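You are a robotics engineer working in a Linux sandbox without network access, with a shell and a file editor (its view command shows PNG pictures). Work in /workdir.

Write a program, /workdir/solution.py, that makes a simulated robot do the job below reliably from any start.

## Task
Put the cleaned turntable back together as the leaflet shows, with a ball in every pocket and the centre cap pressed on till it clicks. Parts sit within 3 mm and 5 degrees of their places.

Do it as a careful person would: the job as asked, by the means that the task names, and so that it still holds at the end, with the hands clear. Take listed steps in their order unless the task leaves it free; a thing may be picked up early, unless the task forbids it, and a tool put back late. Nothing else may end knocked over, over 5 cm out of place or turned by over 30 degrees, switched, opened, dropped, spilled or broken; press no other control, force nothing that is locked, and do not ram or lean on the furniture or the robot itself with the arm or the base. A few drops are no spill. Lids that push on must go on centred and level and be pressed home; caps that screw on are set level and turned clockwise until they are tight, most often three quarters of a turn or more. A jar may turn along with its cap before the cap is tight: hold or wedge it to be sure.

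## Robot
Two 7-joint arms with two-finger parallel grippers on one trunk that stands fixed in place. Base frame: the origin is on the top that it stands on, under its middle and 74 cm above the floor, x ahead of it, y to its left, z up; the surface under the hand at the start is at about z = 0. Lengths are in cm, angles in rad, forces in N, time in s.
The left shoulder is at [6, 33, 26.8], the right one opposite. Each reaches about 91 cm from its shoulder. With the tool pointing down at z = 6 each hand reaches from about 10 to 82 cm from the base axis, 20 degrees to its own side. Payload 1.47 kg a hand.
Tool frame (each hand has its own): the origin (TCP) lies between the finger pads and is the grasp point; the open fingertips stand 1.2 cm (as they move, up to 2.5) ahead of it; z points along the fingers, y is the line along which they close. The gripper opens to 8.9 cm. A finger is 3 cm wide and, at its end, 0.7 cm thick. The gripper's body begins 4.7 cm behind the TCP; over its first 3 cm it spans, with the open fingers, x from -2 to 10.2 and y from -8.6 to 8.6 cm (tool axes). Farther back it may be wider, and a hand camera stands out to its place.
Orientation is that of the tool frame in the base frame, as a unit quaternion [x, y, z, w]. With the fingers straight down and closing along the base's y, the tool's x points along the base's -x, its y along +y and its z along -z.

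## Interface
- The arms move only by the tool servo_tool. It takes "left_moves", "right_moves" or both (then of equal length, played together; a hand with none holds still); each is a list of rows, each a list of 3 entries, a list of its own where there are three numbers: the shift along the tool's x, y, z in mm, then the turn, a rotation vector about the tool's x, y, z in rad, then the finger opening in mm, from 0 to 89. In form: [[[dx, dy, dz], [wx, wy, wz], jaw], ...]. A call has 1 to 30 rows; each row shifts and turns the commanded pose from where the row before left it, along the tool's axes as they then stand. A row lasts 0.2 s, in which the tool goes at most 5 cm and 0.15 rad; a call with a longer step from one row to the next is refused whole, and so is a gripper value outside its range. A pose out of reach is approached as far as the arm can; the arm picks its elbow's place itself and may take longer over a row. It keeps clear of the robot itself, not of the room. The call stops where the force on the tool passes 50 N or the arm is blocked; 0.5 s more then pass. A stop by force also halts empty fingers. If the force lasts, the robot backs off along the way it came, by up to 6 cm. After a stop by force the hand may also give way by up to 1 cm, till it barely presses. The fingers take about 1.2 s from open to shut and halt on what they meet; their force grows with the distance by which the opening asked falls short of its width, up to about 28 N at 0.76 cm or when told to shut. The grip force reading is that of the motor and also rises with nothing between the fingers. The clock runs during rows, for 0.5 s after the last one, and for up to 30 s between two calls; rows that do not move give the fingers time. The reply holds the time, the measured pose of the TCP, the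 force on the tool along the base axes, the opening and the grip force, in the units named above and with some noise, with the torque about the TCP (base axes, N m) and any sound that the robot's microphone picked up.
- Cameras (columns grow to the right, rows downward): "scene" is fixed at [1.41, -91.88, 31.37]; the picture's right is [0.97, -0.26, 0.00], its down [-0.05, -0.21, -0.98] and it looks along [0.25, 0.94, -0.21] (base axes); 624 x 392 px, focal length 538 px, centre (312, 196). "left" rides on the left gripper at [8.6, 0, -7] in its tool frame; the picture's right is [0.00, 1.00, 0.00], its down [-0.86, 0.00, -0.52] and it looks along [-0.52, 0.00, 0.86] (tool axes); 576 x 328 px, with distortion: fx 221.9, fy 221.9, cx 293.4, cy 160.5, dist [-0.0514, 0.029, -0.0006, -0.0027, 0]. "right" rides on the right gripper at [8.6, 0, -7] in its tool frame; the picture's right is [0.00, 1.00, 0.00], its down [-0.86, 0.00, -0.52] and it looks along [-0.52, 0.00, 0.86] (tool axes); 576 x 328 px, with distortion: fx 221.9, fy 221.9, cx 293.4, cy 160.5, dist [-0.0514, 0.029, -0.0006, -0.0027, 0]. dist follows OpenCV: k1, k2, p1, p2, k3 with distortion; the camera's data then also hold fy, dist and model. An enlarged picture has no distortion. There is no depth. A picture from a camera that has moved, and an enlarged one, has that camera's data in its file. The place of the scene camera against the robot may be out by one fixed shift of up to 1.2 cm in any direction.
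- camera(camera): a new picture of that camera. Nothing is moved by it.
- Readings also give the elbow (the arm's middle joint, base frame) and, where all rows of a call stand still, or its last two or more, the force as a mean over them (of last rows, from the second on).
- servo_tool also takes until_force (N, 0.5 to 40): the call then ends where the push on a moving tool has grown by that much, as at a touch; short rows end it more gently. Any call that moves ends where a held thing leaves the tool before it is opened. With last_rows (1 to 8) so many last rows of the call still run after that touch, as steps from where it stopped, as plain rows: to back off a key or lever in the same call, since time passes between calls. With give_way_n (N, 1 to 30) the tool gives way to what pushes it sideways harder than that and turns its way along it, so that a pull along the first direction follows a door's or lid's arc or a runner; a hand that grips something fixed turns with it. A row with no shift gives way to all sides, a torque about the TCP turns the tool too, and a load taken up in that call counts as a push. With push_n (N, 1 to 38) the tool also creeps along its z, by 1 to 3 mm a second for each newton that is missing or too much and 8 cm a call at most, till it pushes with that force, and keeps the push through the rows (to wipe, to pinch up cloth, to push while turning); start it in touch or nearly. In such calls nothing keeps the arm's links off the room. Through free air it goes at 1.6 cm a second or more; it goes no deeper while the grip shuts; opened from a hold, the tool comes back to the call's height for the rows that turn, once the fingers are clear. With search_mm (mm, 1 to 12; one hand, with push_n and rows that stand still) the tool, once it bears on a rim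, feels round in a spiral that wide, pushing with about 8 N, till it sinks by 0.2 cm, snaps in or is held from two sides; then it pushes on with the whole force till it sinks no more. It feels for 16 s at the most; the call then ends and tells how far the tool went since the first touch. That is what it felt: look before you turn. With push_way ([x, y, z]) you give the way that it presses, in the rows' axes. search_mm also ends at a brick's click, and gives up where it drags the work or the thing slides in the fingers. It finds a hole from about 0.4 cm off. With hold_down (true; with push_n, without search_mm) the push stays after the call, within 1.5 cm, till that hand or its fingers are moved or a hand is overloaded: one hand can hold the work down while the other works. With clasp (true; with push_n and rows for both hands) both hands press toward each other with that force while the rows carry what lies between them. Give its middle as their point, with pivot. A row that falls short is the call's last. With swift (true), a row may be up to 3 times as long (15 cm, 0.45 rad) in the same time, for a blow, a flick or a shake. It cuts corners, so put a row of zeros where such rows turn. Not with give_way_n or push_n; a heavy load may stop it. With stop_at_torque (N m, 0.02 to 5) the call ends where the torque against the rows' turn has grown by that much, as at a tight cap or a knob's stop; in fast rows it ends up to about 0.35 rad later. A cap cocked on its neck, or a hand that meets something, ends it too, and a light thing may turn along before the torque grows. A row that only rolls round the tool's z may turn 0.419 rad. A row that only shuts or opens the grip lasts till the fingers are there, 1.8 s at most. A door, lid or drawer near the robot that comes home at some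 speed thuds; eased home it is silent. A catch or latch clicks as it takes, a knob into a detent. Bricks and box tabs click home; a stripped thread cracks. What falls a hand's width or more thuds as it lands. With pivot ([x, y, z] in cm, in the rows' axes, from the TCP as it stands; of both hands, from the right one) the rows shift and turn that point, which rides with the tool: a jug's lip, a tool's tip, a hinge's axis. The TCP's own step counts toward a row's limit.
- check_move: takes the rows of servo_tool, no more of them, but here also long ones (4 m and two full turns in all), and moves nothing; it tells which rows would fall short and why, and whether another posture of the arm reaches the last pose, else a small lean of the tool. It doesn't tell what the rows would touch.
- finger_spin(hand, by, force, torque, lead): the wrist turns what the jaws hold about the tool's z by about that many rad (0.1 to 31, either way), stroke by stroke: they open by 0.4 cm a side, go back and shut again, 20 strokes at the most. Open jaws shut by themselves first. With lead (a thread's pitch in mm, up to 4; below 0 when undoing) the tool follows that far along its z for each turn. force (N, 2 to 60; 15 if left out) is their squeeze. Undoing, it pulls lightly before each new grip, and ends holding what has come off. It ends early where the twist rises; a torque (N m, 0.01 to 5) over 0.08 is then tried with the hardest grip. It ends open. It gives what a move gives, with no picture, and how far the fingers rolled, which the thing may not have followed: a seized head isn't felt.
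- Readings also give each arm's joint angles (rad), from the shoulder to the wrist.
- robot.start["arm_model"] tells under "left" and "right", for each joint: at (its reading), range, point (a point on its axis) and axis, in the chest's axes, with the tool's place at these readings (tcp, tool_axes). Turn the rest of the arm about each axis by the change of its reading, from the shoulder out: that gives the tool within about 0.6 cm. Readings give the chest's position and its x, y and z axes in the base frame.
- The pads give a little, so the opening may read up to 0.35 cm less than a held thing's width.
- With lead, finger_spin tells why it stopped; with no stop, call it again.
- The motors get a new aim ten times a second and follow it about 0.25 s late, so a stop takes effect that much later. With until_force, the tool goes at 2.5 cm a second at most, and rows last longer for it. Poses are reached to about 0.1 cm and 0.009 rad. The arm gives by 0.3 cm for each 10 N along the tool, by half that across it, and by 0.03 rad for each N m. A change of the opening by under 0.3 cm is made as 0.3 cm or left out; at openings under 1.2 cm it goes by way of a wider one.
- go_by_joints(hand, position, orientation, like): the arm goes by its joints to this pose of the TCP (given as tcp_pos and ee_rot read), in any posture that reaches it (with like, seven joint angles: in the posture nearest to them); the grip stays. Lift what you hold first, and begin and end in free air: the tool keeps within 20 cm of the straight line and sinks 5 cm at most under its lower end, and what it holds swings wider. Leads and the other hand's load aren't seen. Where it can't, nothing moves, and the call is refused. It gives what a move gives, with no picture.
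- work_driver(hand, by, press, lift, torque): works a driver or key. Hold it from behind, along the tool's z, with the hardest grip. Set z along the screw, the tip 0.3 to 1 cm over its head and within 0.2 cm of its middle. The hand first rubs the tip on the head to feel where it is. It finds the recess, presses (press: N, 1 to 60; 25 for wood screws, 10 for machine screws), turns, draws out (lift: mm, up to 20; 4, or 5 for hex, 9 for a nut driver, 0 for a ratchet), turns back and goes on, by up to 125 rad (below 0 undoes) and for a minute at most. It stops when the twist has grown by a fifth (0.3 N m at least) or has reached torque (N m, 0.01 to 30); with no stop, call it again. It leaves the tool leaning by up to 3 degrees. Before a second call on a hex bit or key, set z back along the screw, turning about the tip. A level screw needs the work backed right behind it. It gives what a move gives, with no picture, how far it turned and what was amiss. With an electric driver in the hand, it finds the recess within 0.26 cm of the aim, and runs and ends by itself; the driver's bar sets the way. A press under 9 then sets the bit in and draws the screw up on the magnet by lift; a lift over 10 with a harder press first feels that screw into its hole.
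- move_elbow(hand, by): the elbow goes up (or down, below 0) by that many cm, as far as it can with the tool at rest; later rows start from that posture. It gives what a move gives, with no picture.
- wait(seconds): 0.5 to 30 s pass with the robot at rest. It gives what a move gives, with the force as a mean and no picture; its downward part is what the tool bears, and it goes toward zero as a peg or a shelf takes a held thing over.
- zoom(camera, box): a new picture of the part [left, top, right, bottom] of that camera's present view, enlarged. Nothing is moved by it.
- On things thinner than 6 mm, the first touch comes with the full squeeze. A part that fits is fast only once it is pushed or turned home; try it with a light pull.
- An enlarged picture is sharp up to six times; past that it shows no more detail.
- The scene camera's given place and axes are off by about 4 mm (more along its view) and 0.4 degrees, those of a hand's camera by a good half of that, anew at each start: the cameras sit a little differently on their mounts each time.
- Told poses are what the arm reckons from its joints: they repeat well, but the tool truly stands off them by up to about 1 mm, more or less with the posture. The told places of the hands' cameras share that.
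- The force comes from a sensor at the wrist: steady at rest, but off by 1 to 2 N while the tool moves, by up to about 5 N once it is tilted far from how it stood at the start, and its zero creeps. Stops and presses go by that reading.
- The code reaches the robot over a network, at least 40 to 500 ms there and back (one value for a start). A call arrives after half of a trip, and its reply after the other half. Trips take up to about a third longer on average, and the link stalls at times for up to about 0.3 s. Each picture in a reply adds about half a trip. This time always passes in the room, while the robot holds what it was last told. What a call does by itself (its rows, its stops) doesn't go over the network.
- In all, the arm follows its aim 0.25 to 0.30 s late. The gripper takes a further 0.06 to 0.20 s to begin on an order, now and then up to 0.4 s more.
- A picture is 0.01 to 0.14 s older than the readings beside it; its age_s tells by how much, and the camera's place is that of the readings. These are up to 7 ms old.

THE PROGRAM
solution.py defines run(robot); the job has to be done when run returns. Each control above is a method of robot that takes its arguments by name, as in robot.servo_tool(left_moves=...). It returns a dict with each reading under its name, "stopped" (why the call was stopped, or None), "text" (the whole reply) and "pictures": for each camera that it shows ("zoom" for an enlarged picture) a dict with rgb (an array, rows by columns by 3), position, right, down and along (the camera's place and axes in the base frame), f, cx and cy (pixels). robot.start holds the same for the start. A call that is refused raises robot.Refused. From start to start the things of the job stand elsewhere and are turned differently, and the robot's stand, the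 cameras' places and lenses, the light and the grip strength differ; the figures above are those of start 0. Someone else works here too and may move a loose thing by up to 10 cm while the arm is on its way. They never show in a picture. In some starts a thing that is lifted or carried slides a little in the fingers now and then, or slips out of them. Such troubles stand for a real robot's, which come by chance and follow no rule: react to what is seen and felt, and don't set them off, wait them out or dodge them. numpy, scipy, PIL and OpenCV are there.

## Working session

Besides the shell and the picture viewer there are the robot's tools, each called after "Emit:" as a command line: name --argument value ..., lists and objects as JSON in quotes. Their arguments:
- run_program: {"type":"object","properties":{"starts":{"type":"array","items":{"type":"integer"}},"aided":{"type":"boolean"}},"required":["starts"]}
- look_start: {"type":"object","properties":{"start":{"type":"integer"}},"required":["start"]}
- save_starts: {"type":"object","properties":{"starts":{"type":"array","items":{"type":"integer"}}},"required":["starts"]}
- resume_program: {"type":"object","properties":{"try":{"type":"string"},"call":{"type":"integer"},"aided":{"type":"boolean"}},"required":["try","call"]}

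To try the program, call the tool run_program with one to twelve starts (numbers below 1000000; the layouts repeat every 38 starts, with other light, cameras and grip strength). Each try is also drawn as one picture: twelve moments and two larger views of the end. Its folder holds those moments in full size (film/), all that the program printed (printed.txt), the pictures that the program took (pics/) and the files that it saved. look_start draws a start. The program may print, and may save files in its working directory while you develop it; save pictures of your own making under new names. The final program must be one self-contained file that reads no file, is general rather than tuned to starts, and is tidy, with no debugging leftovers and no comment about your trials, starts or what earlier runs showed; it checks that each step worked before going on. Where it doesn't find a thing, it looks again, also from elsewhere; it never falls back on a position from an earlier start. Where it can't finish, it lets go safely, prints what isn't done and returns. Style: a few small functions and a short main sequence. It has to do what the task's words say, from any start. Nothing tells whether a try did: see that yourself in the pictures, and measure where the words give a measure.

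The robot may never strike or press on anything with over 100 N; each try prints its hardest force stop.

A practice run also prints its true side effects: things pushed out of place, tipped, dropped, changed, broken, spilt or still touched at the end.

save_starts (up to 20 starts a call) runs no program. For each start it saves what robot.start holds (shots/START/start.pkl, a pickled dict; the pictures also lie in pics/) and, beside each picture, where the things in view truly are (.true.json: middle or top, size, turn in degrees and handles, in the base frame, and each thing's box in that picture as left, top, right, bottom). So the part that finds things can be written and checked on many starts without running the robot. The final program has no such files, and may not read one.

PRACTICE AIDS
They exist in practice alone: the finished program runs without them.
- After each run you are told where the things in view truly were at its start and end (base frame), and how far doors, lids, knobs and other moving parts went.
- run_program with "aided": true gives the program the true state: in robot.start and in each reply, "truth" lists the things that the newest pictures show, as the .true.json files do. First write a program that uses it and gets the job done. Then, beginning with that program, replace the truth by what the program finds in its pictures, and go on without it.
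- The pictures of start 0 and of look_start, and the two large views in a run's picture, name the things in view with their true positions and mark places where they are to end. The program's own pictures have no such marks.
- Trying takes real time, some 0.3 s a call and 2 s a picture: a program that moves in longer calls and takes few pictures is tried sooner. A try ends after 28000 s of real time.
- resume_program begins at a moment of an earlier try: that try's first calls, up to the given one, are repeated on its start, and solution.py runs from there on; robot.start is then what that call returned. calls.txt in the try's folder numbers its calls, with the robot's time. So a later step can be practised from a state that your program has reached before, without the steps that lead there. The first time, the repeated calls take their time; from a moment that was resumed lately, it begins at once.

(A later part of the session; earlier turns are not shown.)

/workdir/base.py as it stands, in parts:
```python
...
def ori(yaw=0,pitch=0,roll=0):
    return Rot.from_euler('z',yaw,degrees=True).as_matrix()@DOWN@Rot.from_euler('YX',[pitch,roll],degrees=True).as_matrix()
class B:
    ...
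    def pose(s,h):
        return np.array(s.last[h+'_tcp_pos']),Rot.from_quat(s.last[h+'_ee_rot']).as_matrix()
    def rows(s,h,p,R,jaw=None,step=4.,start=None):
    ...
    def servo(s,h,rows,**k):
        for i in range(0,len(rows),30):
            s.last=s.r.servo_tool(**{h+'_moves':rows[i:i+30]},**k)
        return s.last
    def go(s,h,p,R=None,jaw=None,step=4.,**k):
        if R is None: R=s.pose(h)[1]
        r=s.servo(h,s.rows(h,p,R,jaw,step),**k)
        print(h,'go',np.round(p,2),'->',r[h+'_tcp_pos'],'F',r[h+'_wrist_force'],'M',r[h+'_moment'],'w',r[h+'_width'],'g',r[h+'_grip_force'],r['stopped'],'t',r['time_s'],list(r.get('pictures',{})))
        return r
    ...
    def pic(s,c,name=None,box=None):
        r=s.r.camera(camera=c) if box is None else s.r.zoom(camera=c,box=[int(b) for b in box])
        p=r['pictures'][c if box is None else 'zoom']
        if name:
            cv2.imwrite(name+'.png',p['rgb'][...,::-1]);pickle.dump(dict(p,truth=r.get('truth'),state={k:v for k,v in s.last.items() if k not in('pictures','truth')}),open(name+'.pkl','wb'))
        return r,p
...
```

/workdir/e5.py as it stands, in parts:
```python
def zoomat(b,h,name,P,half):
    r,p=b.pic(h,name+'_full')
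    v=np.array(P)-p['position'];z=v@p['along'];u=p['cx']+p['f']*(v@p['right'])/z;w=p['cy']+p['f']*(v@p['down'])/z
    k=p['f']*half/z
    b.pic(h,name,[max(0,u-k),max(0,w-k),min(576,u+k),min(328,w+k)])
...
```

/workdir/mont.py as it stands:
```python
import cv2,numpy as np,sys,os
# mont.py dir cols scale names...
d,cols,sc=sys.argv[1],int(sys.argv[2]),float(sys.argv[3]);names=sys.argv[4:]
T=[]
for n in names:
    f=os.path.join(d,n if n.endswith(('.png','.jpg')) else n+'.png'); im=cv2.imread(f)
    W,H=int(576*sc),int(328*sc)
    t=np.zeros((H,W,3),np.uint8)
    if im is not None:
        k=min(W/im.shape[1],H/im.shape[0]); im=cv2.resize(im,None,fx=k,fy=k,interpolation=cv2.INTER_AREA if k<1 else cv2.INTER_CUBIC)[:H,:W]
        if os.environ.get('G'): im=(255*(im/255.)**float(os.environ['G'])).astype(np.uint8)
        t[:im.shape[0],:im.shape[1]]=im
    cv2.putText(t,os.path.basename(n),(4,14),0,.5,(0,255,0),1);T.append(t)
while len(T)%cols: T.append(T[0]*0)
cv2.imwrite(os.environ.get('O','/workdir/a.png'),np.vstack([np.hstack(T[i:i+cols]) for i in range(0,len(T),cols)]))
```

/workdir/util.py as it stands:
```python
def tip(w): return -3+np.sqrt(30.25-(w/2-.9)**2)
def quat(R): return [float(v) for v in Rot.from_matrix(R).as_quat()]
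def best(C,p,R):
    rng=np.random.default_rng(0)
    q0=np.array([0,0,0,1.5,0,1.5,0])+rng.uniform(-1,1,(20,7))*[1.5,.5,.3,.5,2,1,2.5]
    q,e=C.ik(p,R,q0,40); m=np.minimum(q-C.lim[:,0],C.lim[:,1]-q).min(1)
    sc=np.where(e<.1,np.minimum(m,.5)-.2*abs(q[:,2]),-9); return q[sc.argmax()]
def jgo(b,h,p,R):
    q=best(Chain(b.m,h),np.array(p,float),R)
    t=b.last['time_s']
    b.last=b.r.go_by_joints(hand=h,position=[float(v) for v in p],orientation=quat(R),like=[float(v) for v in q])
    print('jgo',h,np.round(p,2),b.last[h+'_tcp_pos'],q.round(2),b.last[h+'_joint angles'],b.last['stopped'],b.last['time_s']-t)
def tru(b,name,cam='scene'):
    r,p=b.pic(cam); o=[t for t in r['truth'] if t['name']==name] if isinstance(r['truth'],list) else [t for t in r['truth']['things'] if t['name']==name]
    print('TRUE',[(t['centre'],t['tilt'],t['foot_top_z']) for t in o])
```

View /workdir/a.png

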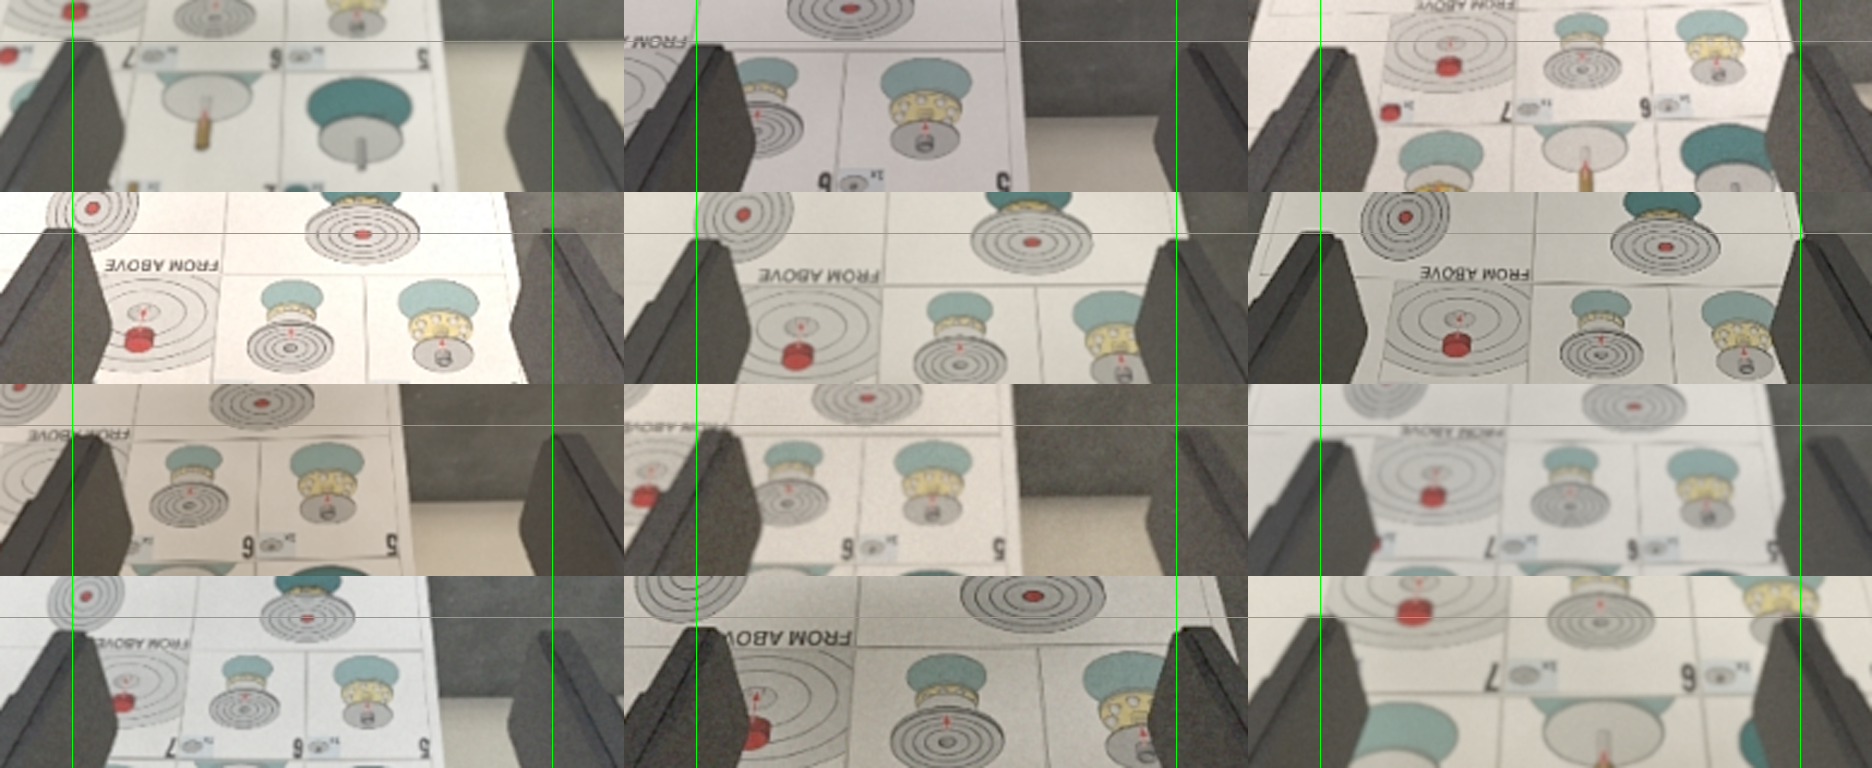

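Emit:
run_program --starts '[1]' --aided true

```text
start 1: the program ran to its end; ended at 120 s after 74 calls; force stops 0; side effects: none; picture: runs/008_start1/film.png
truly, at the start (base frame, cm): brass bush middle [35.7, 17.7, 1.9], turned 47.0 degrees; ball cage middle [24.5, -34.1, 0.7], turned 145.0 degrees; steel ball middle [51.5, -27.0, 0.8], turned -44.0 degrees; steel ball middle [40.2, 8.2, 0.8], turned 8.0 degrees; steel ball middle [22.9, -4.0, 0.8], turned 115.0 degrees; steel ball middle [17.1, -21.1, 0.8], turned 21.0 degrees; steel ball middle [50.5, -5.4, 0.8], turned -166.0 degrees; steel ball middle [22.7, -23.3, 0.8], turned 5.0 degrees; steel ball middle [42.7, -44.8, 0.8], turned -90.0 degrees; steel ball middle [48.4, -11.9, 0.8], turned -123.0 degrees; top race middle [23.1, 14.6, 0.9], turned -24.0 degrees; turntable platter middle [35.5, 35.3, 1.5], turned -6.0 degrees; centre cap middle [30.5, -18.1, 0.6], turned 58.0 degrees; ball holder middle [42.1, -28.5, 0.7], turned -90.0 degrees; turntable foot middle [33.6, -3.0, 5.3], turned -90.0 degrees; leaflet middle [63.5, -3.0, 13.3], turned -90.0 degrees
truly, at the end (base frame, cm): brass bush middle [35.7, 17.7, 1.9], turned 47.0 degrees; ball cage middle [24.5, -34.1, 0.7], turned 145.0 degrees; steel ball middle [51.5, -27.0, 0.8], turned -44.0 degrees; steel ball middle [22.9, -4.0, 0.8], turned 115.0 degrees; steel ball middle [17.1, -21.1, 0.8], turned 21.0 degrees; steel ball middle [50.5, -5.4, 0.8], turned -166.0 degrees; steel ball middle [22.7, -23.3, 0.8], turned 5.0 degrees; steel ball middle [42.7, -44.8, 0.8], turned -90.0 degrees; steel ball middle [48.4, -11.9, 0.8], turned -123.0 degrees; top race middle [23.1, 14.6, 0.9], turned -24.0 degrees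; turntable platter middle [35.5, 35.3, 1.5], turned -6.0 degrees; centre cap middle [30.5, -18.1, 0.6], turned 58.0 degrees; leaflet middle [63.5, -3.0, 13.3], turned -90.0 degrees; turntable foot middle [33.6, -3.0, 5.3], turned -90.0 degrees; ball holder middle [42.1, -28.5, 0.7], turned -90.0 degrees
None t 75.6 []
jgo left [19.84 16.48 24.  ] [19.86, 16.5, 23.97] [ 1.27 -1.62 -0.03  3.07 -0.4   1.3   0.77] [1.229, -1.634, -0.002, 3.079, -0.358, 1.281, 0.735] None 2.6000000000000085
left go [19.84 16.48 12.47] -> [19.81, 16.39, 18.21] F [0.2, 0.1, -0.1] M [0.0, 0.04, 0.01] w 8.87 g 0.1 None t 80.2 []
left go [19.84 16.48 24.  ] -> [19.88, 16.51, 24.09] F [-0.1, 0.2, -0.1] M [-0.02, 0.0, 0.01] w 8.87 g 0.0 None t 82.9 []
jgo left [19.84 16.48 24.  ] [19.84, 16.52, 23.99] [ 1.27 -1.62 -0.03  3.07 -0.4   1.3   0.77] [1.227, -1.625, -0.003, 3.075, -0.356, 1.281, 0.733] None 2.299999999999997
left go [19.84 16.48  8.47] -> [19.88, 16.38, 18.29] F [0.0, 0.0, -0.1] M [0.0, 0.01, 0.02] w 8.87 g 0.1 None t 87.2 []
left go [19.84 16.48 24.  ] -> [19.8, 16.52, 23.96] F [0.0, 0.4, -0.4] M [-0.04, -0.02, -0.01] w 8.87 g 0.1 None t 89.9 []
jgo left [27.76 22.67 24.  ] [27.82, 22.71, 23.95] [-0.13 -0.59  0.04  2.59  0.53  1.56  0.82] [-0.131, -0.592, 0.038, 2.592, 0.531, 1.559, 0.826] None 3.799999999999997
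left go [27.76 22.67  8.72] -> [27.7, 22.6, 8.77] F [0.2, 0.1, 0.2] M [0.02, 0.06, 0.01] w 8.87 g 0.1 None t 95.5 []
left go [27.76 22.67 24.  ] -> [27.73, 22.67, 24.0] F [0.0, 0.0, 0.0] M [0.02, 0.05, -0.01] w 8.87 g 0.1 None t 98.5 []
jgo left [31.74 35.3  24.  ] [31.76, 35.33, 23.96] [-0.18 -1.41  0.04  3.07  0.15  0.95 -0.22] [-0.175, -1.417, 0.028, 3.075, 0.14, 0.949, -0.215] None 2.4000000000000057
left go [31.74 35.3  21.07] -> [31.68, 35.28, 21.12] F [0.0, 0.2, 0.0] M [-0.01, 0.0, 0.01] w 8.87 g 0.1 None t 102.0 []
left go [31.74 35.3  24.  ] -> [31.7, 35.26, 23.96] F [0.2, 0.0, 0.1] M [0.01, 0.02, 0.03] w 8.87 g 0.0 None t 104.4 []
jgo left [31.73 35.3  24.  ] [31.71, 35.25, 23.98] [-0.18 -1.41  0.04  3.07  0.15  0.95 -0.22] [-0.173, -1.41, 0.031, 3.068, 0.136, 0.955, -0.208] None 1.0999999999999943
left go [31.73 35.3   8.57] -> [31.91, 35.33, 17.01] F [-0.2, -0.1, -0.2] M [0.01, -0.03, 0.03] w 8.87 g 0.0 None t 108.2 []
left go [31.73 35.3  24.  ] -> [31.68, 35.26, 23.94] F [-0.2, 0.4, -0.4] M [-0.03, -0.06, -0.01] w 8.87 g 0.1 None t 110.7 []
jgo left [44.93 18.97 24.  ] [44.91, 18.92, 23.98] [ 0.58  0.45  0.01  1.52 -0.39  1.98 -0.47] [0.576, 0.452, 0.009, 1.517, -0.389, 1.983, -0.464] None 3.700000000000003
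left go [44.93 18.97  7.95] -> [45.06, 19.07, 7.93] F [0.1, 0.2, 0.0] M [0.03, -0.02, 0.02] w 8.87 g 0.1 None t 116.4 []
left go [44.93 18.97 24.  ] -> [44.86, 18.93, 24.08] F [-0.2, -0.2, -0.3] M [0.08, -0.03, -0.02] w 8.87 g 0.0 None t 119.6 []
```

```bash
cd /workdir; G=0.8 python3 mont.py runs/008_start1 3 1.1 foot_top foot_side spindle_side cage_top cage_hub cage_side cap_top cap_side bush_top bush_side race_top race_hub race_side plat_top plat_side; cat > t.py <<'E'
exec(open('base.py').read())
import glob
np.set_printoptions(precision=3,suppress=True,linewidth=160)
for f in sorted(glob.glob('runs/008_start1/*_full.pkl')):
    p=pickle.load(open(f,'rb'));d=p['state']
    h=min(('left','right'),key=lambda h:np.linalg.norm(p['position']-d[h+'_tcp_pos']))
    R=Rot.from_quat(d[h+'_ee_rot']).as_matrix()
    z=pickle.load(open(f.replace('_full',''),'rb'))
    print(f[16:-9],h,R.T@(p['position']-d[h+'_tcp_pos']),R.T@p['right'],R.T@p['along'],z['position']-p['position'],z['f'],z['rgb'].shape)
E
python3 t.py
```

```text
bush_side left [ 8.512  0.088 -7.038] [ 0.001  1.    -0.003] [-0.516  0.003  0.856] [0.   0.01 0.01] 1417.0 (326, 576, 3)
bush_top left [ 8.734 -0.042 -6.985] [0.001 1.    0.001] [-0.518 -0.001  0.855] [0.   0.   0.01] 1953.3 (326, 576, 3)
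cage_side right [ 8.574 -0.056 -7.098] [0.001 1.    0.002] [-0.514 -0.001  0.858] [0.   0.   0.02] 1078.0 (326, 576, 3)
cap_side right [ 8.588 -0.034 -7.096] [-0.     1.     0.003] [-0.514 -0.003  0.858] [ 0.   -0.01  0.01] 1808.2 (326, 576, 3)
cap_top right [ 8.574  0.091 -7.013] [-0.002  1.    -0.001] [-0.517  0.     0.856] [0. 0. 0.] 1763.2 (326, 576, 3)
foot_side right [ 8.602 -0.029 -7.069] [-0.001  1.     0.001] [-0.516 -0.001  0.857] [0.   0.   0.02] 556.2 (326, 576, 3)
foot_top right [ 8.597  0.131 -6.982] [-0.003  1.     0.004] [-0.517 -0.005  0.856] [0.   0.01 0.  ] 556.2 (326, 576, 3)
plat_hub left [ 8.683  0.035 -7.009] [-0.     1.     0.002] [-0.516 -0.002  0.856] [0.   0.03 0.01] 1953.3 (326, 576, 3)
plat_side left [ 8.532 -0.079 -7.108] [-0.001  1.     0.   ] [-0.517 -0.     0.856] [-0.01  0.    0.02] 1204.6 (326, 576, 3)
plat_top left [ 8.7    0.027 -6.999] [0.001 1.    0.002] [-0.518 -0.001  0.855] [0.01 0.   0.02] 440.8 (326, 576, 3)
race_hub left [ 8.693 -0.083 -7.021] [ 0.  1. -0.] [-0.517  0.     0.856] [ 0.    0.   -0.01] 2490.2 (326, 576, 3)
race_side left [ 8.528  0.079 -7.156] [ 0.002  1.    -0.002] [-0.514  0.003  0.858] [0.   0.01 0.01] 1184.5 (326, 576, 3)
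race_top left [ 8.672 -0.126 -7.045] [ 0.002  1.    -0.   ] [-0.517  0.001  0.856] [-0.01  0.   -0.01] 750.3 (326, 576, 3)
spindle_side right [ 8.593 -0.042 -7.107] [0.    1.    0.002] [-0.516 -0.001  0.856] [0.   0.01 0.02] 1953.3 (326, 576, 3)[ WARN:0@0.045] global loadsave.cpp:275 findDecoder imread_('runs/008_start1/cage_top.png'): can't open/read file: check file path/integrity
[ WARN:0@0.045] global loadsave.cpp:275 findDecoder imread_('runs/008_start1/cage_hub.png'): can't open/read file: check file path/integrity
```

View /workdir/a.png

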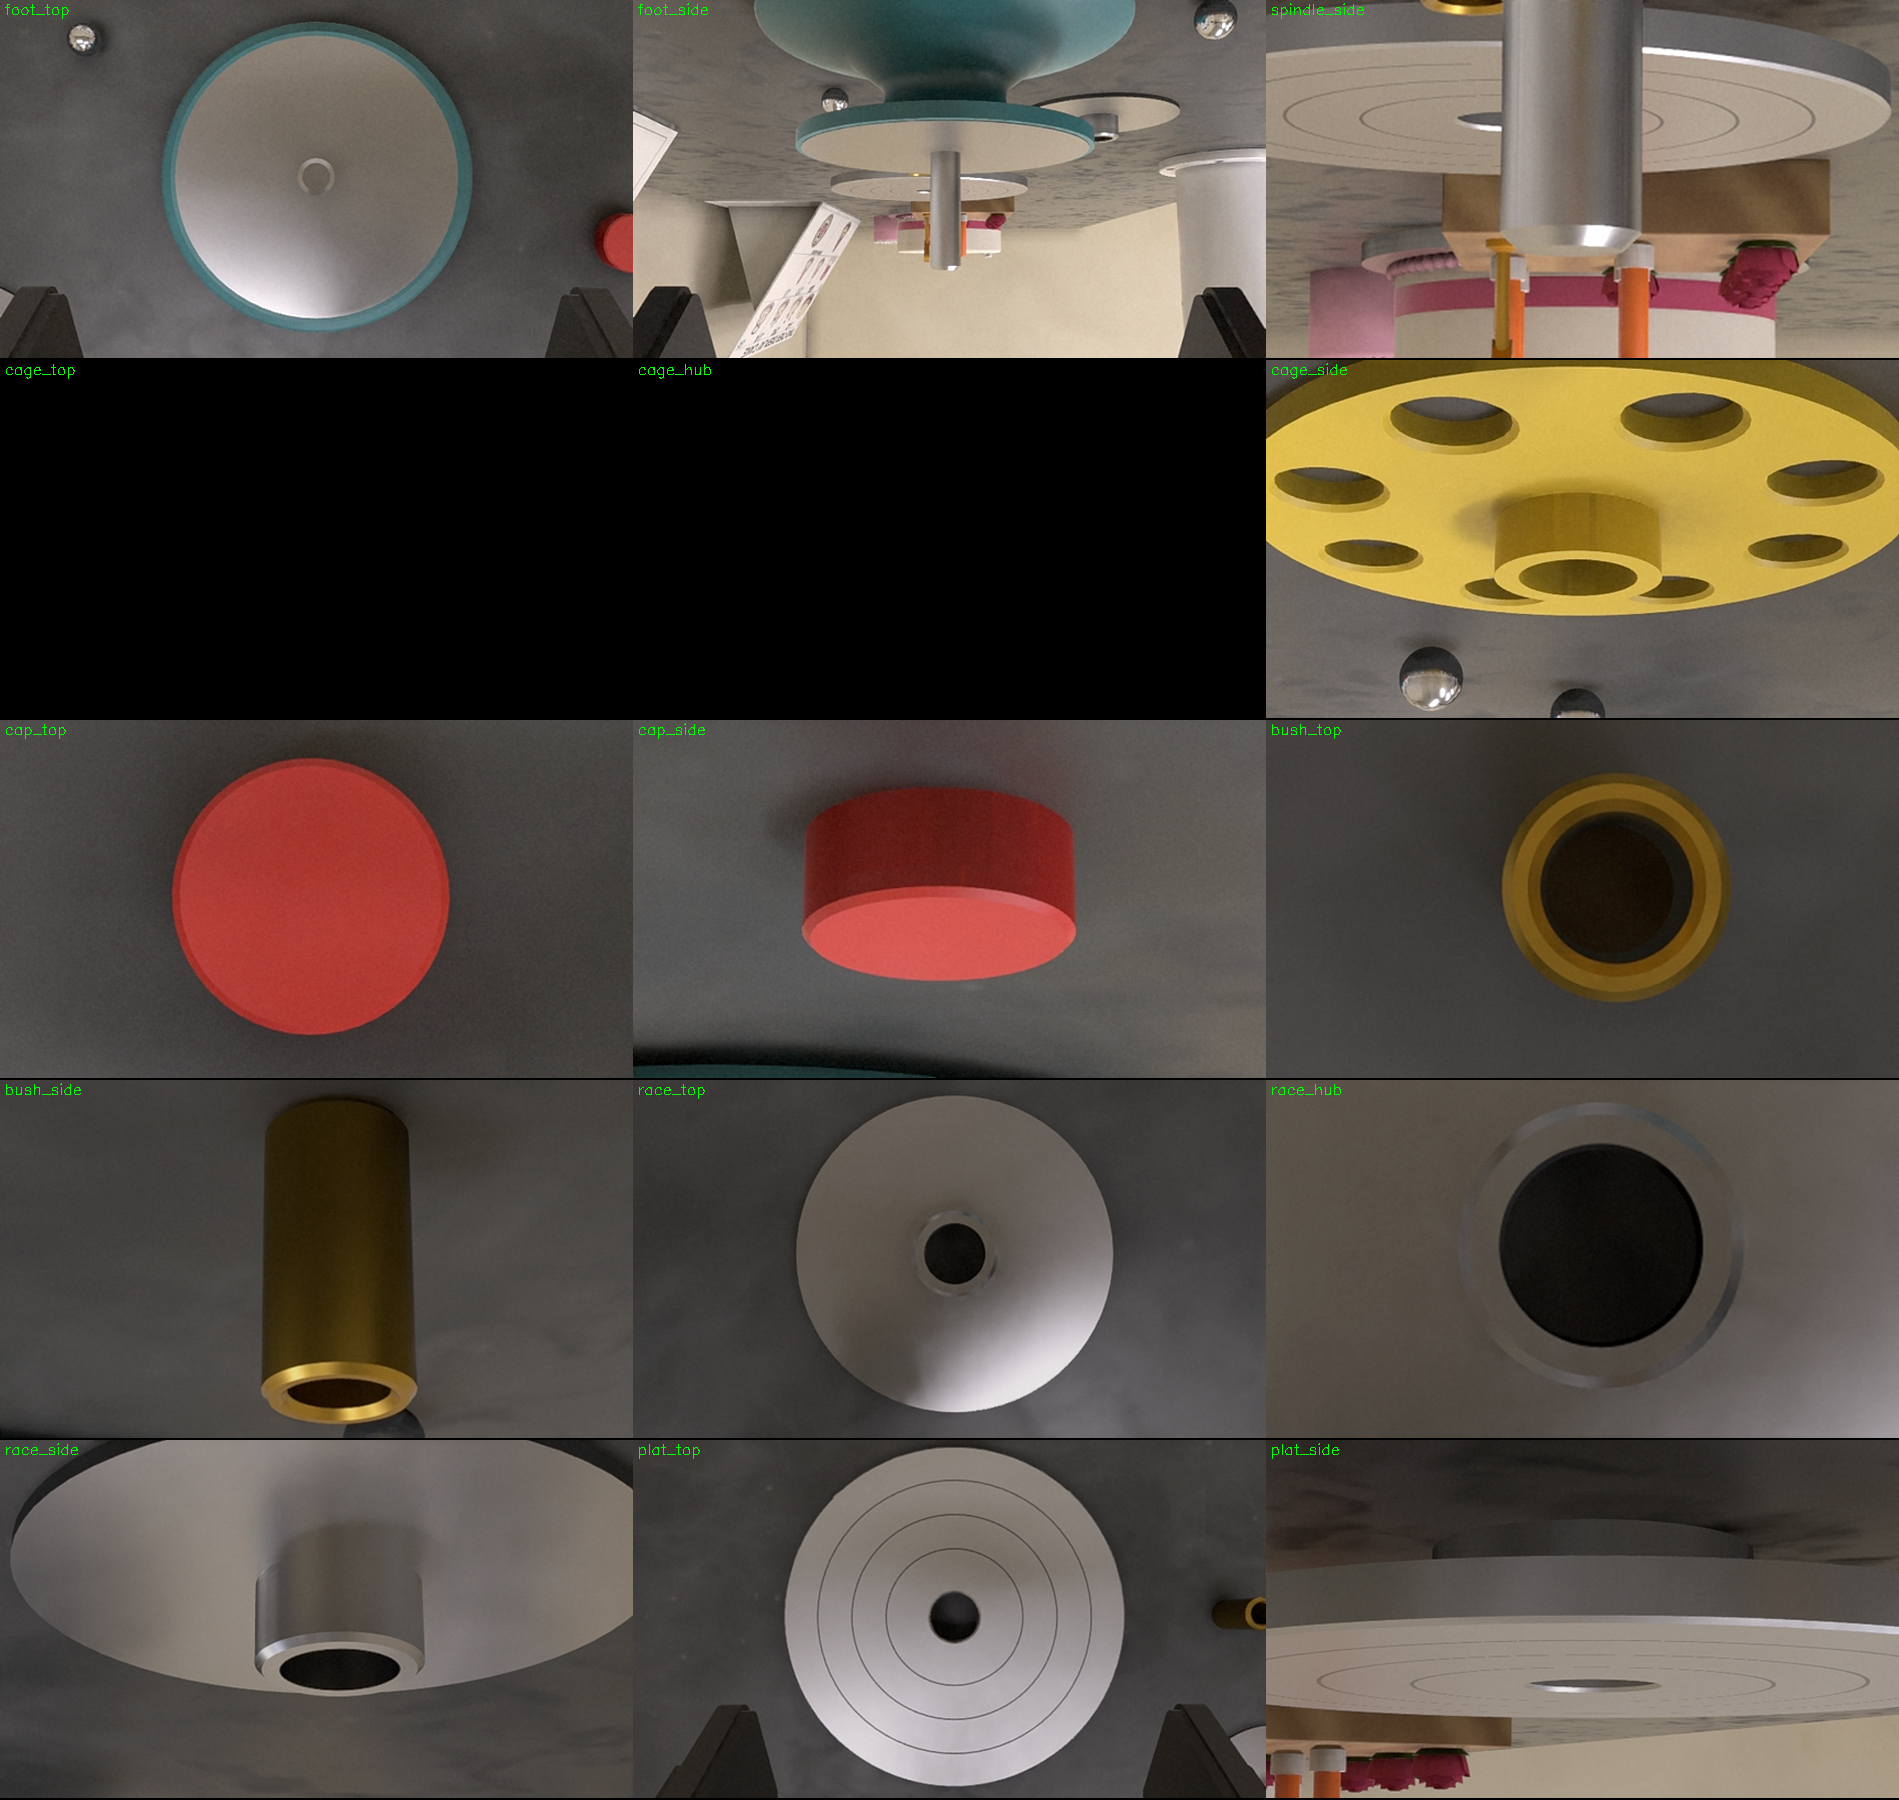

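```bash
cd /workdir; cat > e6.py <<'E'
def proj(p,P):
    v=np.array(P)-p['position'];z=v@p['along'];return p['cx']+p['f']*(v@p['right'])/z,p['cy']+p['f']*(v@p['down'])/z,z
def run(robot):
    b=B(robot); b.m=robot.start
    T={t['name']:np.array(t['centre']) for t in (robot.start['truth'] if isinstance(robot.start['truth'],list) else robot.start['truth']['things'])}
    f=T['turntable foot']*[1,1,0]
    n=0
    def shot(h,name,P,half):
        p,R=b.pose(h); v=R.T@(np.array(P)-p)-[8.6,0,-7.05]; z=v@[-.517,0,.856]; u=293+222*v[1]/z; w=160+222*(v@[-.856,0,-.517])/z; k=222*half/z
        b.pic(h,name,[max(0,u-k),max(0,w-k),min(576,u+k),min(328,w+k)])
    for h,o,sg in (('right','left',1),('left','right',-1)):
        jgo(b,o,[30,50*sg,30],ori(180+35*sg))
        az=np.degrees(np.arctan2(f[1]+33*sg,f[0]-6))
        jgo(b,h,f+[0,0,25],ori(az+180))
        for z,off,yaws in ((25,0,(0,-70,-140,0,70,140,70)),(15,0,(0,-70,-140,0,70,140,70)),(15,6,(0,-70,70,0)),(20,-5,(0,))):
            for y in yaws:
                R=ori(az+180+y); b.go(h,f+[0,0,z]-off*R[:,0],R); shot(h,f'cal_{h}_{n:02d}',f+[0,0,6],6.5); n+=1
        b.go(h,f+[0,0,25]);b.pic(h,f'full_{h}')
        if h=='right':
            c=T['ball cage']*[1,1,0]; R=ori(az+180); jgo(b,h,c+[0,0,22]-7*R[:,0],R); b.go(h,c+[0,0,12]-7*R[:,0],R); shot(h,'cage_top',c,6); shot(h,'cage_hub',c+[0,0,1.5],2)
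            # small steps
            p0=b.pose(h)[0]
            for d in ([.2,0,0],[.2,0,0],[0,.2,0],[0,.2,0],[0,0,.2],[0,0,.2],[0,0,0],[0,0,0],[-.5,0,0],[0,-.5,0],[0,0,-.5],[0,0,0],[1,0,0],[0,1,0],[0,0,1],[0,0,0]):
                r=b.servo(h,[[d,[0,0,0],89]]); p=b.pose(h)[0]; print('step',d,(R.T@(p-p0)*10).round(1),r['right_ee_rot'],r['time_s'])
            for k in range(4): b.go(h,p0+[1,1,1],R)
            r=robot.wait(seconds=1); print(r['right_tcp_pos'])
            b.go(h,c+[0,0,25])
E
cat base.py kin.py util.py e6.py > solution.py
```

```text
(no output)
```

Emit:
run_program --starts '[5,2]' --aided true

```text
start 5: the program ran to its end; ended at 146 s after 110 calls; force stops 0; side effects: none; picture: runs/009_start5/film.png
truly, at the start (base frame, cm): brass bush middle [16.2, 6.0, 1.9], turned -97.0 degrees; ball cage middle [25.1, -26.5, 0.7], turned 175.0 degrees; steel ball middle [18.8, 10.6, 0.8], turned 72.0 degrees; steel ball middle [24.6, -13.2, 0.8], turned -159.0 degrees; steel ball middle [50.2, -29.7, 0.8], turned 63.0 degrees; steel ball middle [30.7, -14.1, 0.8], turned 87.0 degrees; steel ball middle [47.0, -7.3, 0.8], turned 62.0 degrees; steel ball middle [41.7, -31.1, 0.8], turned 110.0 degrees; steel ball middle [28.5, -4.8, 0.8], turned 144.0 degrees; steel ball middle [35.0, -6.2, 0.8], turned -68.0 degrees; top race middle [34.0, 22.2, 0.9], turned -92.0 degrees; turntable platter middle [30.0, 42.3, 1.5], turned 175.0 degrees; centre cap middle [24.4, -8.5, 0.6], turned 90.0 degrees; turntable foot middle [33.6, 7.0, 5.3], turned -90.0 degrees; ball holder middle [42.1, -18.5, 0.7], turned -90.0 degrees; leaflet middle [62.5, 10.1, 13.3], turned -91.0 degrees
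truly, at the end (base frame, cm): brass bush middle [16.2, 6.0, 1.9], turned -97.0 degrees; ball cage middle [25.1, -26.5, 0.7], turned 175.0 degrees; steel ball middle [18.8, 10.6, 0.8], turned 72.0 degrees; steel ball middle [24.6, -13.2, 0.8], turned -159.0 degrees; steel ball middle [50.2, -29.7, 0.8], turned 63.0 degrees; steel ball middle [30.7, -14.1, 0.8], turned 87.0 degrees; steel ball middle [47.0, -7.3, 0.8], turned 62.0 degrees; steel ball middle [41.7, -31.1, 0.8], turned 110.0 degrees; steel ball middle [28.5, -4.8, 0.8], turned 144.0 degrees; steel ball middle [35.0, -6.2, 0.8], turned -68.0 degrees; top race middle [34.0, 22.2, 0.9], turned -92.0 degrees; turntable platter middle [30.0, 42.3, 1.5], turned 175.0 degrees; centre cap middle [24.4, -8.5, 0.6], turned 90.0 degrees; turntable foot middle [33.6, 7.0, 5.3], turned -90.0 degrees; leaflet middle [62.5, 10.1, 13.3], turned -91.0 degrees; chocolate brownie middle [30.6, -70.0, 1.1], turned -96.0 degrees
24.97] [ 0.74 -0.32  0.01  2.3   0.    1.16 -0.  ] [0.726, -0.318, 0.028, 2.3, 0.01, 1.159, -0.005] None 2.5999999999999943
left go [33.6  7.  25. ] -> [33.69, 7.01, 25.06] F [0.3, 0.3, 0.0] M [-0.03, 0.05, 0.0] w 8.88 g 0.2 None t 92.9 []
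left go [33.6  7.  25. ] -> [33.59, 7.06, 24.95] F [0.3, 0.3, -0.1] M [-0.04, 0.05, 0.01] w 8.88 g 0.1 None t 95.5 []
left go [33.6  7.  25. ] -> [33.57, 6.98, 25.01] F [0.1, 0.2, -0.4] M [-0.01, 0.01, 0.0] w 8.88 g 0.0 None t 98.2 []
left go [33.6  7.  25. ] -> [33.59, 6.98, 25.08] F [0.3, 0.3, 0.0] M [-0.03, 0.04, 0.0] w 8.88 g 0.0 None t 102.6 []
left go [33.6  7.  25. ] -> [33.56, 6.93, 24.95] F [0.3, 0.3, -0.1] M [-0.03, 0.05, -0.01] w 8.88 g 0.1 None t 105.3 []
left go [33.6  7.  25. ] -> [33.67, 7.04, 25.08] F [0.3, 0.3, 0.0] M [-0.04, 0.03, 0.0] w 8.88 g 0.0 None t 107.9 []
left go [33.6  7.  25. ] -> [33.58, 7.0, 24.94] F [0.3, 0.4, 0.1] M [-0.04, 0.06, -0.01] w 8.88 g 0.0 None t 110.5 []
left go [33.6  7.  15. ] -> [33.53, 7.06, 15.02] F [0.5, 0.1, 0.2] M [-0.01, 0.07, 0.0] w 8.88 g 0.1 None t 113.2 []
left go [33.6  7.  15. ] -> [33.65, 6.97, 15.03] F [0.1, 0.7, -0.2] M [-0.09, 0.02, 0.0] w 8.88 g 0.1 None t 115.9 []
left go [33.6  7.  15. ] -> [33.6, 7.05, 15.01] F [0.3, 0.5, 0.1] M [-0.07, 0.04, 0.01] w 8.88 g 0.1 None t 118.5 []
left go [33.6  7.  15. ] -> [33.62, 7.01, 15.03] F [0.3, 0.2, 0.2] M [-0.02, 0.03, 0.0] w 8.88 g 0.1 None t 123.0 []
left go [33.6  7.  15. ] -> [33.61, 7.02, 15.06] F [-0.1, 0.3, 0.2] M [-0.02, 0.0, 0.0] w 8.88 g 0.1 None t 125.6 []
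left go [33.6  7.  15. ] -> [33.6, 7.02, 14.92] F [0.3, 0.1, 0.2] M [-0.01, 0.04, 0.0] w 8.88 g 0.0 None t 128.3 []
left go [33.6  7.  15. ] -> [33.58, 6.99, 15.02] F [0.0, 0.4, 0.2] M [-0.04, 0.0, 0.01] w 8.88 g 0.1 None t 130.9 []
left go [29.23 11.11 15.  ] -> [29.24, 11.12, 15.07] F [0.5, -0.1, -0.1] M [0.01, 0.07, -0.01] w 8.88 g 0.0 None t 133.6 []
left go [35.97 12.51 15.  ] -> [35.95, 12.51, 14.99] F [0.0, 0.0, 0.3] M [0.01, 0.01, -0.01] w 8.88 g 0.1 None t 136.2 []
left go [28.24  4.3  15.  ] -> [28.25, 4.33, 14.91] F [0.2, 0.6, 0.1] M [-0.08, 0.03, -0.01] w 8.88 g 0.1 None t 140.7 []
left go [29.23 11.11 15.  ] -> [29.25, 11.11, 15.06] F [-0.2, 0.4, 0.3] M [-0.05, -0.03, -0.01] w 8.88 g 0.0 None t 143.3 []
left go [37.24  3.57 20.  ] -> [37.32, 3.57, 19.91] F [0.2, 0.4, 0.0] M [-0.05, 0.01, -0.01] w 8.88 g 0.2 None t 145.0 []
left go [33.6  7.  25. ] -> [33.54, 7.04, 25.01] F [0.3, 0.4, 0.4] M [-0.05, 0.05, -0.01] w 8.88 g 0.0 None t 146.2 []

start 2: the program ran to its end; ended at 153 s after 110 calls; force stops 0; side effects: none; picture: runs/009_start2/film.png
truly, at the start (base frame, cm): brass bush middle [40.1, 19.2, 1.9], turned -141.0 degrees; ball cage middle [19.6, -20.7, 0.7], turned 179.0 degrees; steel ball middle [52.8, -26.1, 0.8], turned -116.0 degrees; steel ball middle [41.5, 1.1, 0.8], turned -93.0 degrees; steel ball middle [59.3, -16.5, 0.8], turned 28.0 degrees; steel ball middle [41.5, -26.8, 0.8], turned 66.0 degrees; steel ball middle [10.8, 6.6, 0.8], turned -133.0 degrees; steel ball middle [38.8, 6.6, 0.8], turned 22.0 degrees; steel ball middle [45.8, -15.8, 0.8], turned 6.0 degrees; steel ball middle [58.3, -20.4, 0.8], turned 160.0 degrees; top race middle [37.0, 27.8, 0.9], turned -95.0 degrees; turntable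 platter middle [32.6, 49.4, 1.5], turned 16.0 degrees; centre cap middle [27.6, -9.4, 0.6], turned 85.0 degrees; turntable foot middle [28.6, 12.0, 5.3], turned -90.0 degrees; leaflet middle [57.4, 12.2, 13.3], turned -88.0 degrees; ball holder middle [37.1, -13.5, 0.7], turned -90.0 degrees
truly, at the end (base frame, cm): brass bush middle [40.1, 19.2, 1.9], turned -141.0 degrees; ball cage middle [19.6, -20.7, 0.7], turned 179.0 degrees; steel ball middle [52.8, -26.1, 0.8], turned -116.0 degrees; steel ball middle [41.5, 1.1, 0.8], turned -93.0 degrees; steel ball middle [59.3, -16.5, 0.8], turned 28.0 degrees; steel ball middle [41.5, -26.8, 0.8], turned 66.0 degrees; steel ball middle [10.8, 6.6, 0.8], turned -133.0 degrees; steel ball middle [38.8, 6.6, 0.8], turned 22.0 degrees; steel ball middle [45.8, -15.8, 0.8], turned 6.0 degrees; steel ball middle [58.3, -20.4, 0.8], turned 160.0 degrees; top race middle [37.0, 27.8, 0.9], turned -95.0 degrees; turntable platter middle [32.6, 49.4, 1.5], turned 16.0 degrees; centre cap middle [27.6, -9.4, 0.6], turned 85.0 degrees; turntable foot middle [28.6, 12.0, 5.3], turned -90.0 degrees; leaflet middle [57.4, 12.2, 13.3], turned -88.0 degrees; chocolate brownie middle [25.6, -65.0, 1.1], turned -96.0 degrees
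-0.58 -0.01  2.5  -0.01  1.22  0.01] [0.74, -0.578, 0.01, 2.499, 0.0, 1.22, -0.003] None 2.5
left go [28.6 12.  25. ] -> [28.64, 11.92, 24.96] F [-0.4, 0.2, -0.3] M [-0.02, -0.05, 0.01] w 8.89 g 0.1 None t 96.2 []
left go [28.6 12.  25. ] -> [28.58, 12.02, 24.99] F [-0.2, 0.2, 0.2] M [-0.04, -0.04, 0.0] w 8.89 g 0.0 None t 99.0 []
left go [28.6 12.  25. ] -> [28.62, 12.07, 24.97] F [-0.4, 0.1, -0.3] M [-0.01, -0.06, 0.01] w 8.89 g 0.2 None t 101.8 []
left go [28.6 12.  25. ] -> [28.6, 12.03, 24.97] F [0.1, 0.0, 0.2] M [0.0, 0.02, 0.0] w 8.89 g 0.1 None t 106.4 []
left go [28.6 12.  25. ] -> [28.63, 12.05, 25.02] F [-0.3, -0.1, -0.2] M [0.02, -0.04, 0.01] w 8.89 g 0.0 None t 109.2 []
left go [28.6 12.  25. ] -> [28.55, 12.03, 24.95] F [-0.3, 0.1, -0.3] M [-0.01, -0.05, 0.01] w 8.89 g 0.1 None t 112.0 []
left go [28.6 12.  25. ] -> [28.63, 11.93, 25.07] F [0.0, 0.1, -0.2] M [-0.01, 0.01, 0.0] w 8.89 g 0.1 None t 114.8 []
left go [28.6 12.  15. ] -> [28.7, 12.06, 14.98] F [0.1, -0.2, -0.2] M [0.02, 0.01, 0.0] w 8.89 g 0.2 None t 117.6 []
left go [28.6 12.  15. ] -> [28.54, 12.0, 14.94] F [-0.1, -0.1, -0.2] M [0.01, -0.01, 0.01] w 8.89 g 0.1 None t 120.4 []
left go [28.6 12.  15. ] -> [28.62, 12.0, 15.03] F [-0.3, 0.2, -0.2] M [-0.03, -0.05, 0.01] w 8.89 g 0.0 None t 123.2 []
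left go [28.6 12.  15. ] -> [28.62, 12.0, 15.06] F [0.0, -0.3, 0.1] M [0.04, -0.01, 0.01] w 8.89 g 0.0 None t 127.8 []
left go [28.6 12.  15. ] -> [28.62, 12.02, 14.99] F [-0.3, 0.0, -0.4] M [-0.01, -0.04, 0.0] w 8.89 g 0.0 None t 130.5 []
left go [28.6 12.  15. ] -> [28.68, 12.01, 14.97] F [-0.1, 0.1, 0.2] M [-0.01, -0.01, 0.01] w 8.89 g 0.0 None t 133.3 []
left go [28.6 12.  15. ] -> [28.58, 11.96, 14.97] F [-0.4, -0.1, -0.4] M [0.02, -0.06, 0.01] w 8.89 g 0.1 None t 136.2 []
left go [24.2  16.08 15.  ] -> [24.16, 16.16, 14.93] F [0.0, -0.2, -0.2] M [0.03, 0.01, 0.0] w 8.89 g 0.1 None t 138.9 []
left go [30.93 17.53 15.  ] -> [30.96, 17.57, 15.04] F [-0.1, 0.0, -0.1] M [0.0, 0.0, 0.01] w 8.89 g 0.0 None t 141.7 []
left go [23.26  9.27 15.  ] -> [23.2, 9.17, 15.03] F [0.1, 0.2, 0.0] M [-0.03, 0.01, 0.0] w 8.89 g 0.1 None t 146.3 []
left go [24.2  16.08 15.  ] -> [24.2, 16.07, 14.96] F [0.0, -0.1, -0.3] M [0.02, 0.0, 0.0] w 8.89 g 0.2 None t 149.1 []
left go [32.26  8.6  20.  ] -> [32.27, 8.52, 19.97] F [-0.4, 0.3, -0.3] M [-0.04, -0.05, 0.01] w 8.89 g 0.0 None t 150.9 []
left go [28.6 12.  25. ] -> [28.6, 12.04, 24.98] F [0.0, 0.1, -0.6] M [-0.01, 0.01, 0.0] w 8.89 g 0.0 None t 152.3 []
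```

```bash
cd /workdir; grep -A22 -m1 '^step' runs/009_start5/printed.txt | cut -c1-150; grep -A22 -m1 '^step' runs/009_start2/printed.txt | cut -c1-150; G=0.8 python3 mont.py runs/009_start5 4 .8 cal_right_00 cal_right_02 cal_right_07 cal_right_09 cal_right_14 cal_right_18 cage_top cage_hub cal_left_19 cal_left_26 full_left full_right ../009_start2/{cal_right_00,cal_right_07,cal_left_19,cal_left_26,cal_left_33,cage_top,full_left,full_right}
```

```text
step [0.2, 0, 0] [-0.4  0.1 -0.1] [0.885, 0.465, -0.002, 0.002] 67.4
step [0.2, 0, 0] [ 0.2  0.3 -0.2] [0.885, 0.465, -0.001, 0.003] 68.2
step [0, 0.2, 0] [0.1 0.2 0. ] [0.885, 0.465, -0.001, 0.003] 69.1
step [0, 0.2, 0] [0.1 0.2 0. ] [0.885, 0.465, -0.001, 0.003] 70.0
step [0, 0, 0.2] [0.1 0.2 0. ] [0.885, 0.465, -0.001, 0.002] 70.8
step [0, 0, 0.2] [0.1 0.2 0. ] [0.885, 0.465, -0.001, 0.003] 71.7
step [0, 0, 0] [0.1 0.2 0. ] [0.885, 0.465, -0.001, 0.002] 72.5
step [0, 0, 0] [0.1 0.2 0. ] [0.885, 0.465, -0.001, 0.003] 73.4
step [-0.5, 0, 0] [-0.1  1.4 -0.1] [0.885, 0.465, -0.001, 0.002] 74.2
step [0, -0.5, 0] [-0.   0.1  0.2] [0.885, 0.465, -0.001, 0.003] 75.1
step [0, 0, -0.5] [-0.1  0.2  0.2] [0.885, 0.465, -0.001, 0.002] 76.0
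step [0, 0, 0] [-0.1  0.2  0.2] [0.885, 0.465, -0.001, 0.003] 76.8
step [1, 0, 0] [-0.1  0.2  0.2] [0.885, 0.465, -0.001, 0.002] 77.7
step [0, 1, 0] [0.6 1.4 0.2] [0.885, 0.465, -0.001, 0.002] 78.5
step [0, 0, 1] [0.6 1.4 1.4] [0.885, 0.465, -0.002, 0.002] 79.4
step [0, 0, 0] [0.7 1.5 1.3] [0.885, 0.465, -0.001, 0.003] 80.3
right go [ 22.09 -31.26  13.  ] -> [22.07, -31.2, 13.03] F [-0.1, 0.1, 0.0] M [-0.01, -0.02, 0.0] w 8.88 g 0.0 None t 81.2 []
right go [ 22.09 -31.26  13.  ] -> [22.12, -31.27, 13.03] F [-0.3, 0.1, 0.0] M [-0.02, -0.04, 0.0] w 8.88 g 0.1 None t 82.0 []
right go [ 22.09 -31.26  13.  ] -> [22.11, -31.27, 13.03] F [-0.1, 0.2, -0.1] M [-0.03, -0.02, 0.0] w 8.88 g 0.1 None t 82.9 []
right go [ 22.09 -31.26  13.  ] -> [22.04, -31.35, 12.92] F [0.1, -0.3, -0.1] M [0.04, 0.02, -0.01] w 8.88 g 0.0 None t 83.9 []
[22.05, -31.35, 12.93]
right go [ 25.1 -26.5  25. ] -> [25.06, -26.4, 25.05] F [-0.1, 0.2, -0.4] M [-0.04, -0.01, -0.01] w 8.88 g 0.1 None t 86.9 []
jgo right [ 30 -50  30] [30.05, -50.06, 30.02] [-0.65 -0.64  0.03  2.4   0.02  1.38 -0.02] [-0.649, -0.637, 0.021, 2.395, 0.017, 1.384, -0.024] None 2
step [0.2, 0, 0] [ 0.   0.1 -0.1] [0.851, 0.525, -0.002, 0.0] 69.8
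step [0.2, 0, 0] [ 0.   0.1 -0.1] [0.851, 0.525, -0.002, 0.0] 70.7
step [0, 0.2, 0] [ 0.   0.1 -0.1] [0.851, 0.525, -0.002, 0.0] 71.6
step [0, 0.2, 0] [ 0.   0.1 -0.1] [0.851, 0.525, -0.002, 0.0] 72.6
step [0, 0, 0.2] [ 0.   0.1 -0.1] [0.851, 0.525, -0.002, 0.0] 73.5
step [0, 0, 0.2] [ 0.   0.1 -0.1] [0.851, 0.525, -0.002, 0.0] 74.4
step [0, 0, 0] [ 0.   0.1 -0.1] [0.851, 0.525, -0.002, 0.0] 75.4
step [0, 0, 0] [ 0.   0.1 -0.1] [0.851, 0.525, -0.002, 0.0] 76.3
step [-0.5, 0, 0] [ 0.   0.1 -0.1] [0.851, 0.525, -0.002, 0.0] 77.2
step [0, -0.5, 0] [ 0.   0.1 -0.1] [0.851, 0.525, -0.002, 0.0] 78.2
step [0, 0, -0.5] [ 0.   0.1 -0.1] [0.851, 0.525, -0.002, 0.0] 79.1
step [0, 0, 0] [ 0.   0.1 -0.1] [0.851, 0.525, -0.002, 0.0] 80.0
step [1, 0, 0] [ 0.   0.1 -0.1] [0.851, 0.525, -0.002, 0.0] 81.0
step [0, 1, 0] [ 1.   0.5 -0.3] [0.851, 0.525, -0.002, 0.0] 81.9
step [0, 0, 1] [0.6 1.5 0.8] [0.851, 0.525, -0.002, 0.0] 82.8
step [0, 0, 0] [0.6 1.5 0.8] [0.851, 0.525, -0.002, 0.0] 83.7
right go [ 17.47 -25.94  22.14] -> [17.4, -25.88, 22.17] F [0.0, -0.5, 0.3] M [0.08, 0.01, -0.01] w 8.89 g 0.2 None t 84.8 []
right go [ 17.47 -25.94  22.14] -> [17.46, -25.96, 22.18] F [0.0, -0.7, 0.2] M [0.11, 0.0, 0.0] w 8.89 g 0.1 None t 85.8 []
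right go [ 17.47 -25.94  22.14] -> [17.54, -25.93, 22.04] F [0.0, -0.6, -0.1] M [0.09, 0.01, -0.01] w 8.89 g 0.1 None t 86.7 []
right go [ 17.47 -25.94  22.14] -> [17.43, -26.0, 22.17] F [-0.1, -0.5, 0.3] M [0.07, 0.0, -0.01] w 8.89 g 0.1 None t 87.6 []
[17.42, -26.0, 22.15]
right go [ 19.6 -20.7  25. ] -> [19.62, -20.58, 25.02] F [-0.2, -0.5, 0.2] M [0.07, -0.01, -0.01] w 8.89 g 0.1 None t 90.4 []
jgo right [ 30 -50  30] [29.97, -50.09, 29.99] [-0.65 -0.64  0.03  2.4   0.02  1.38 -0.02] [-0.648, -0.635, 0.023, 2.395, 0.012, 1.386, -0.023] None 2
```

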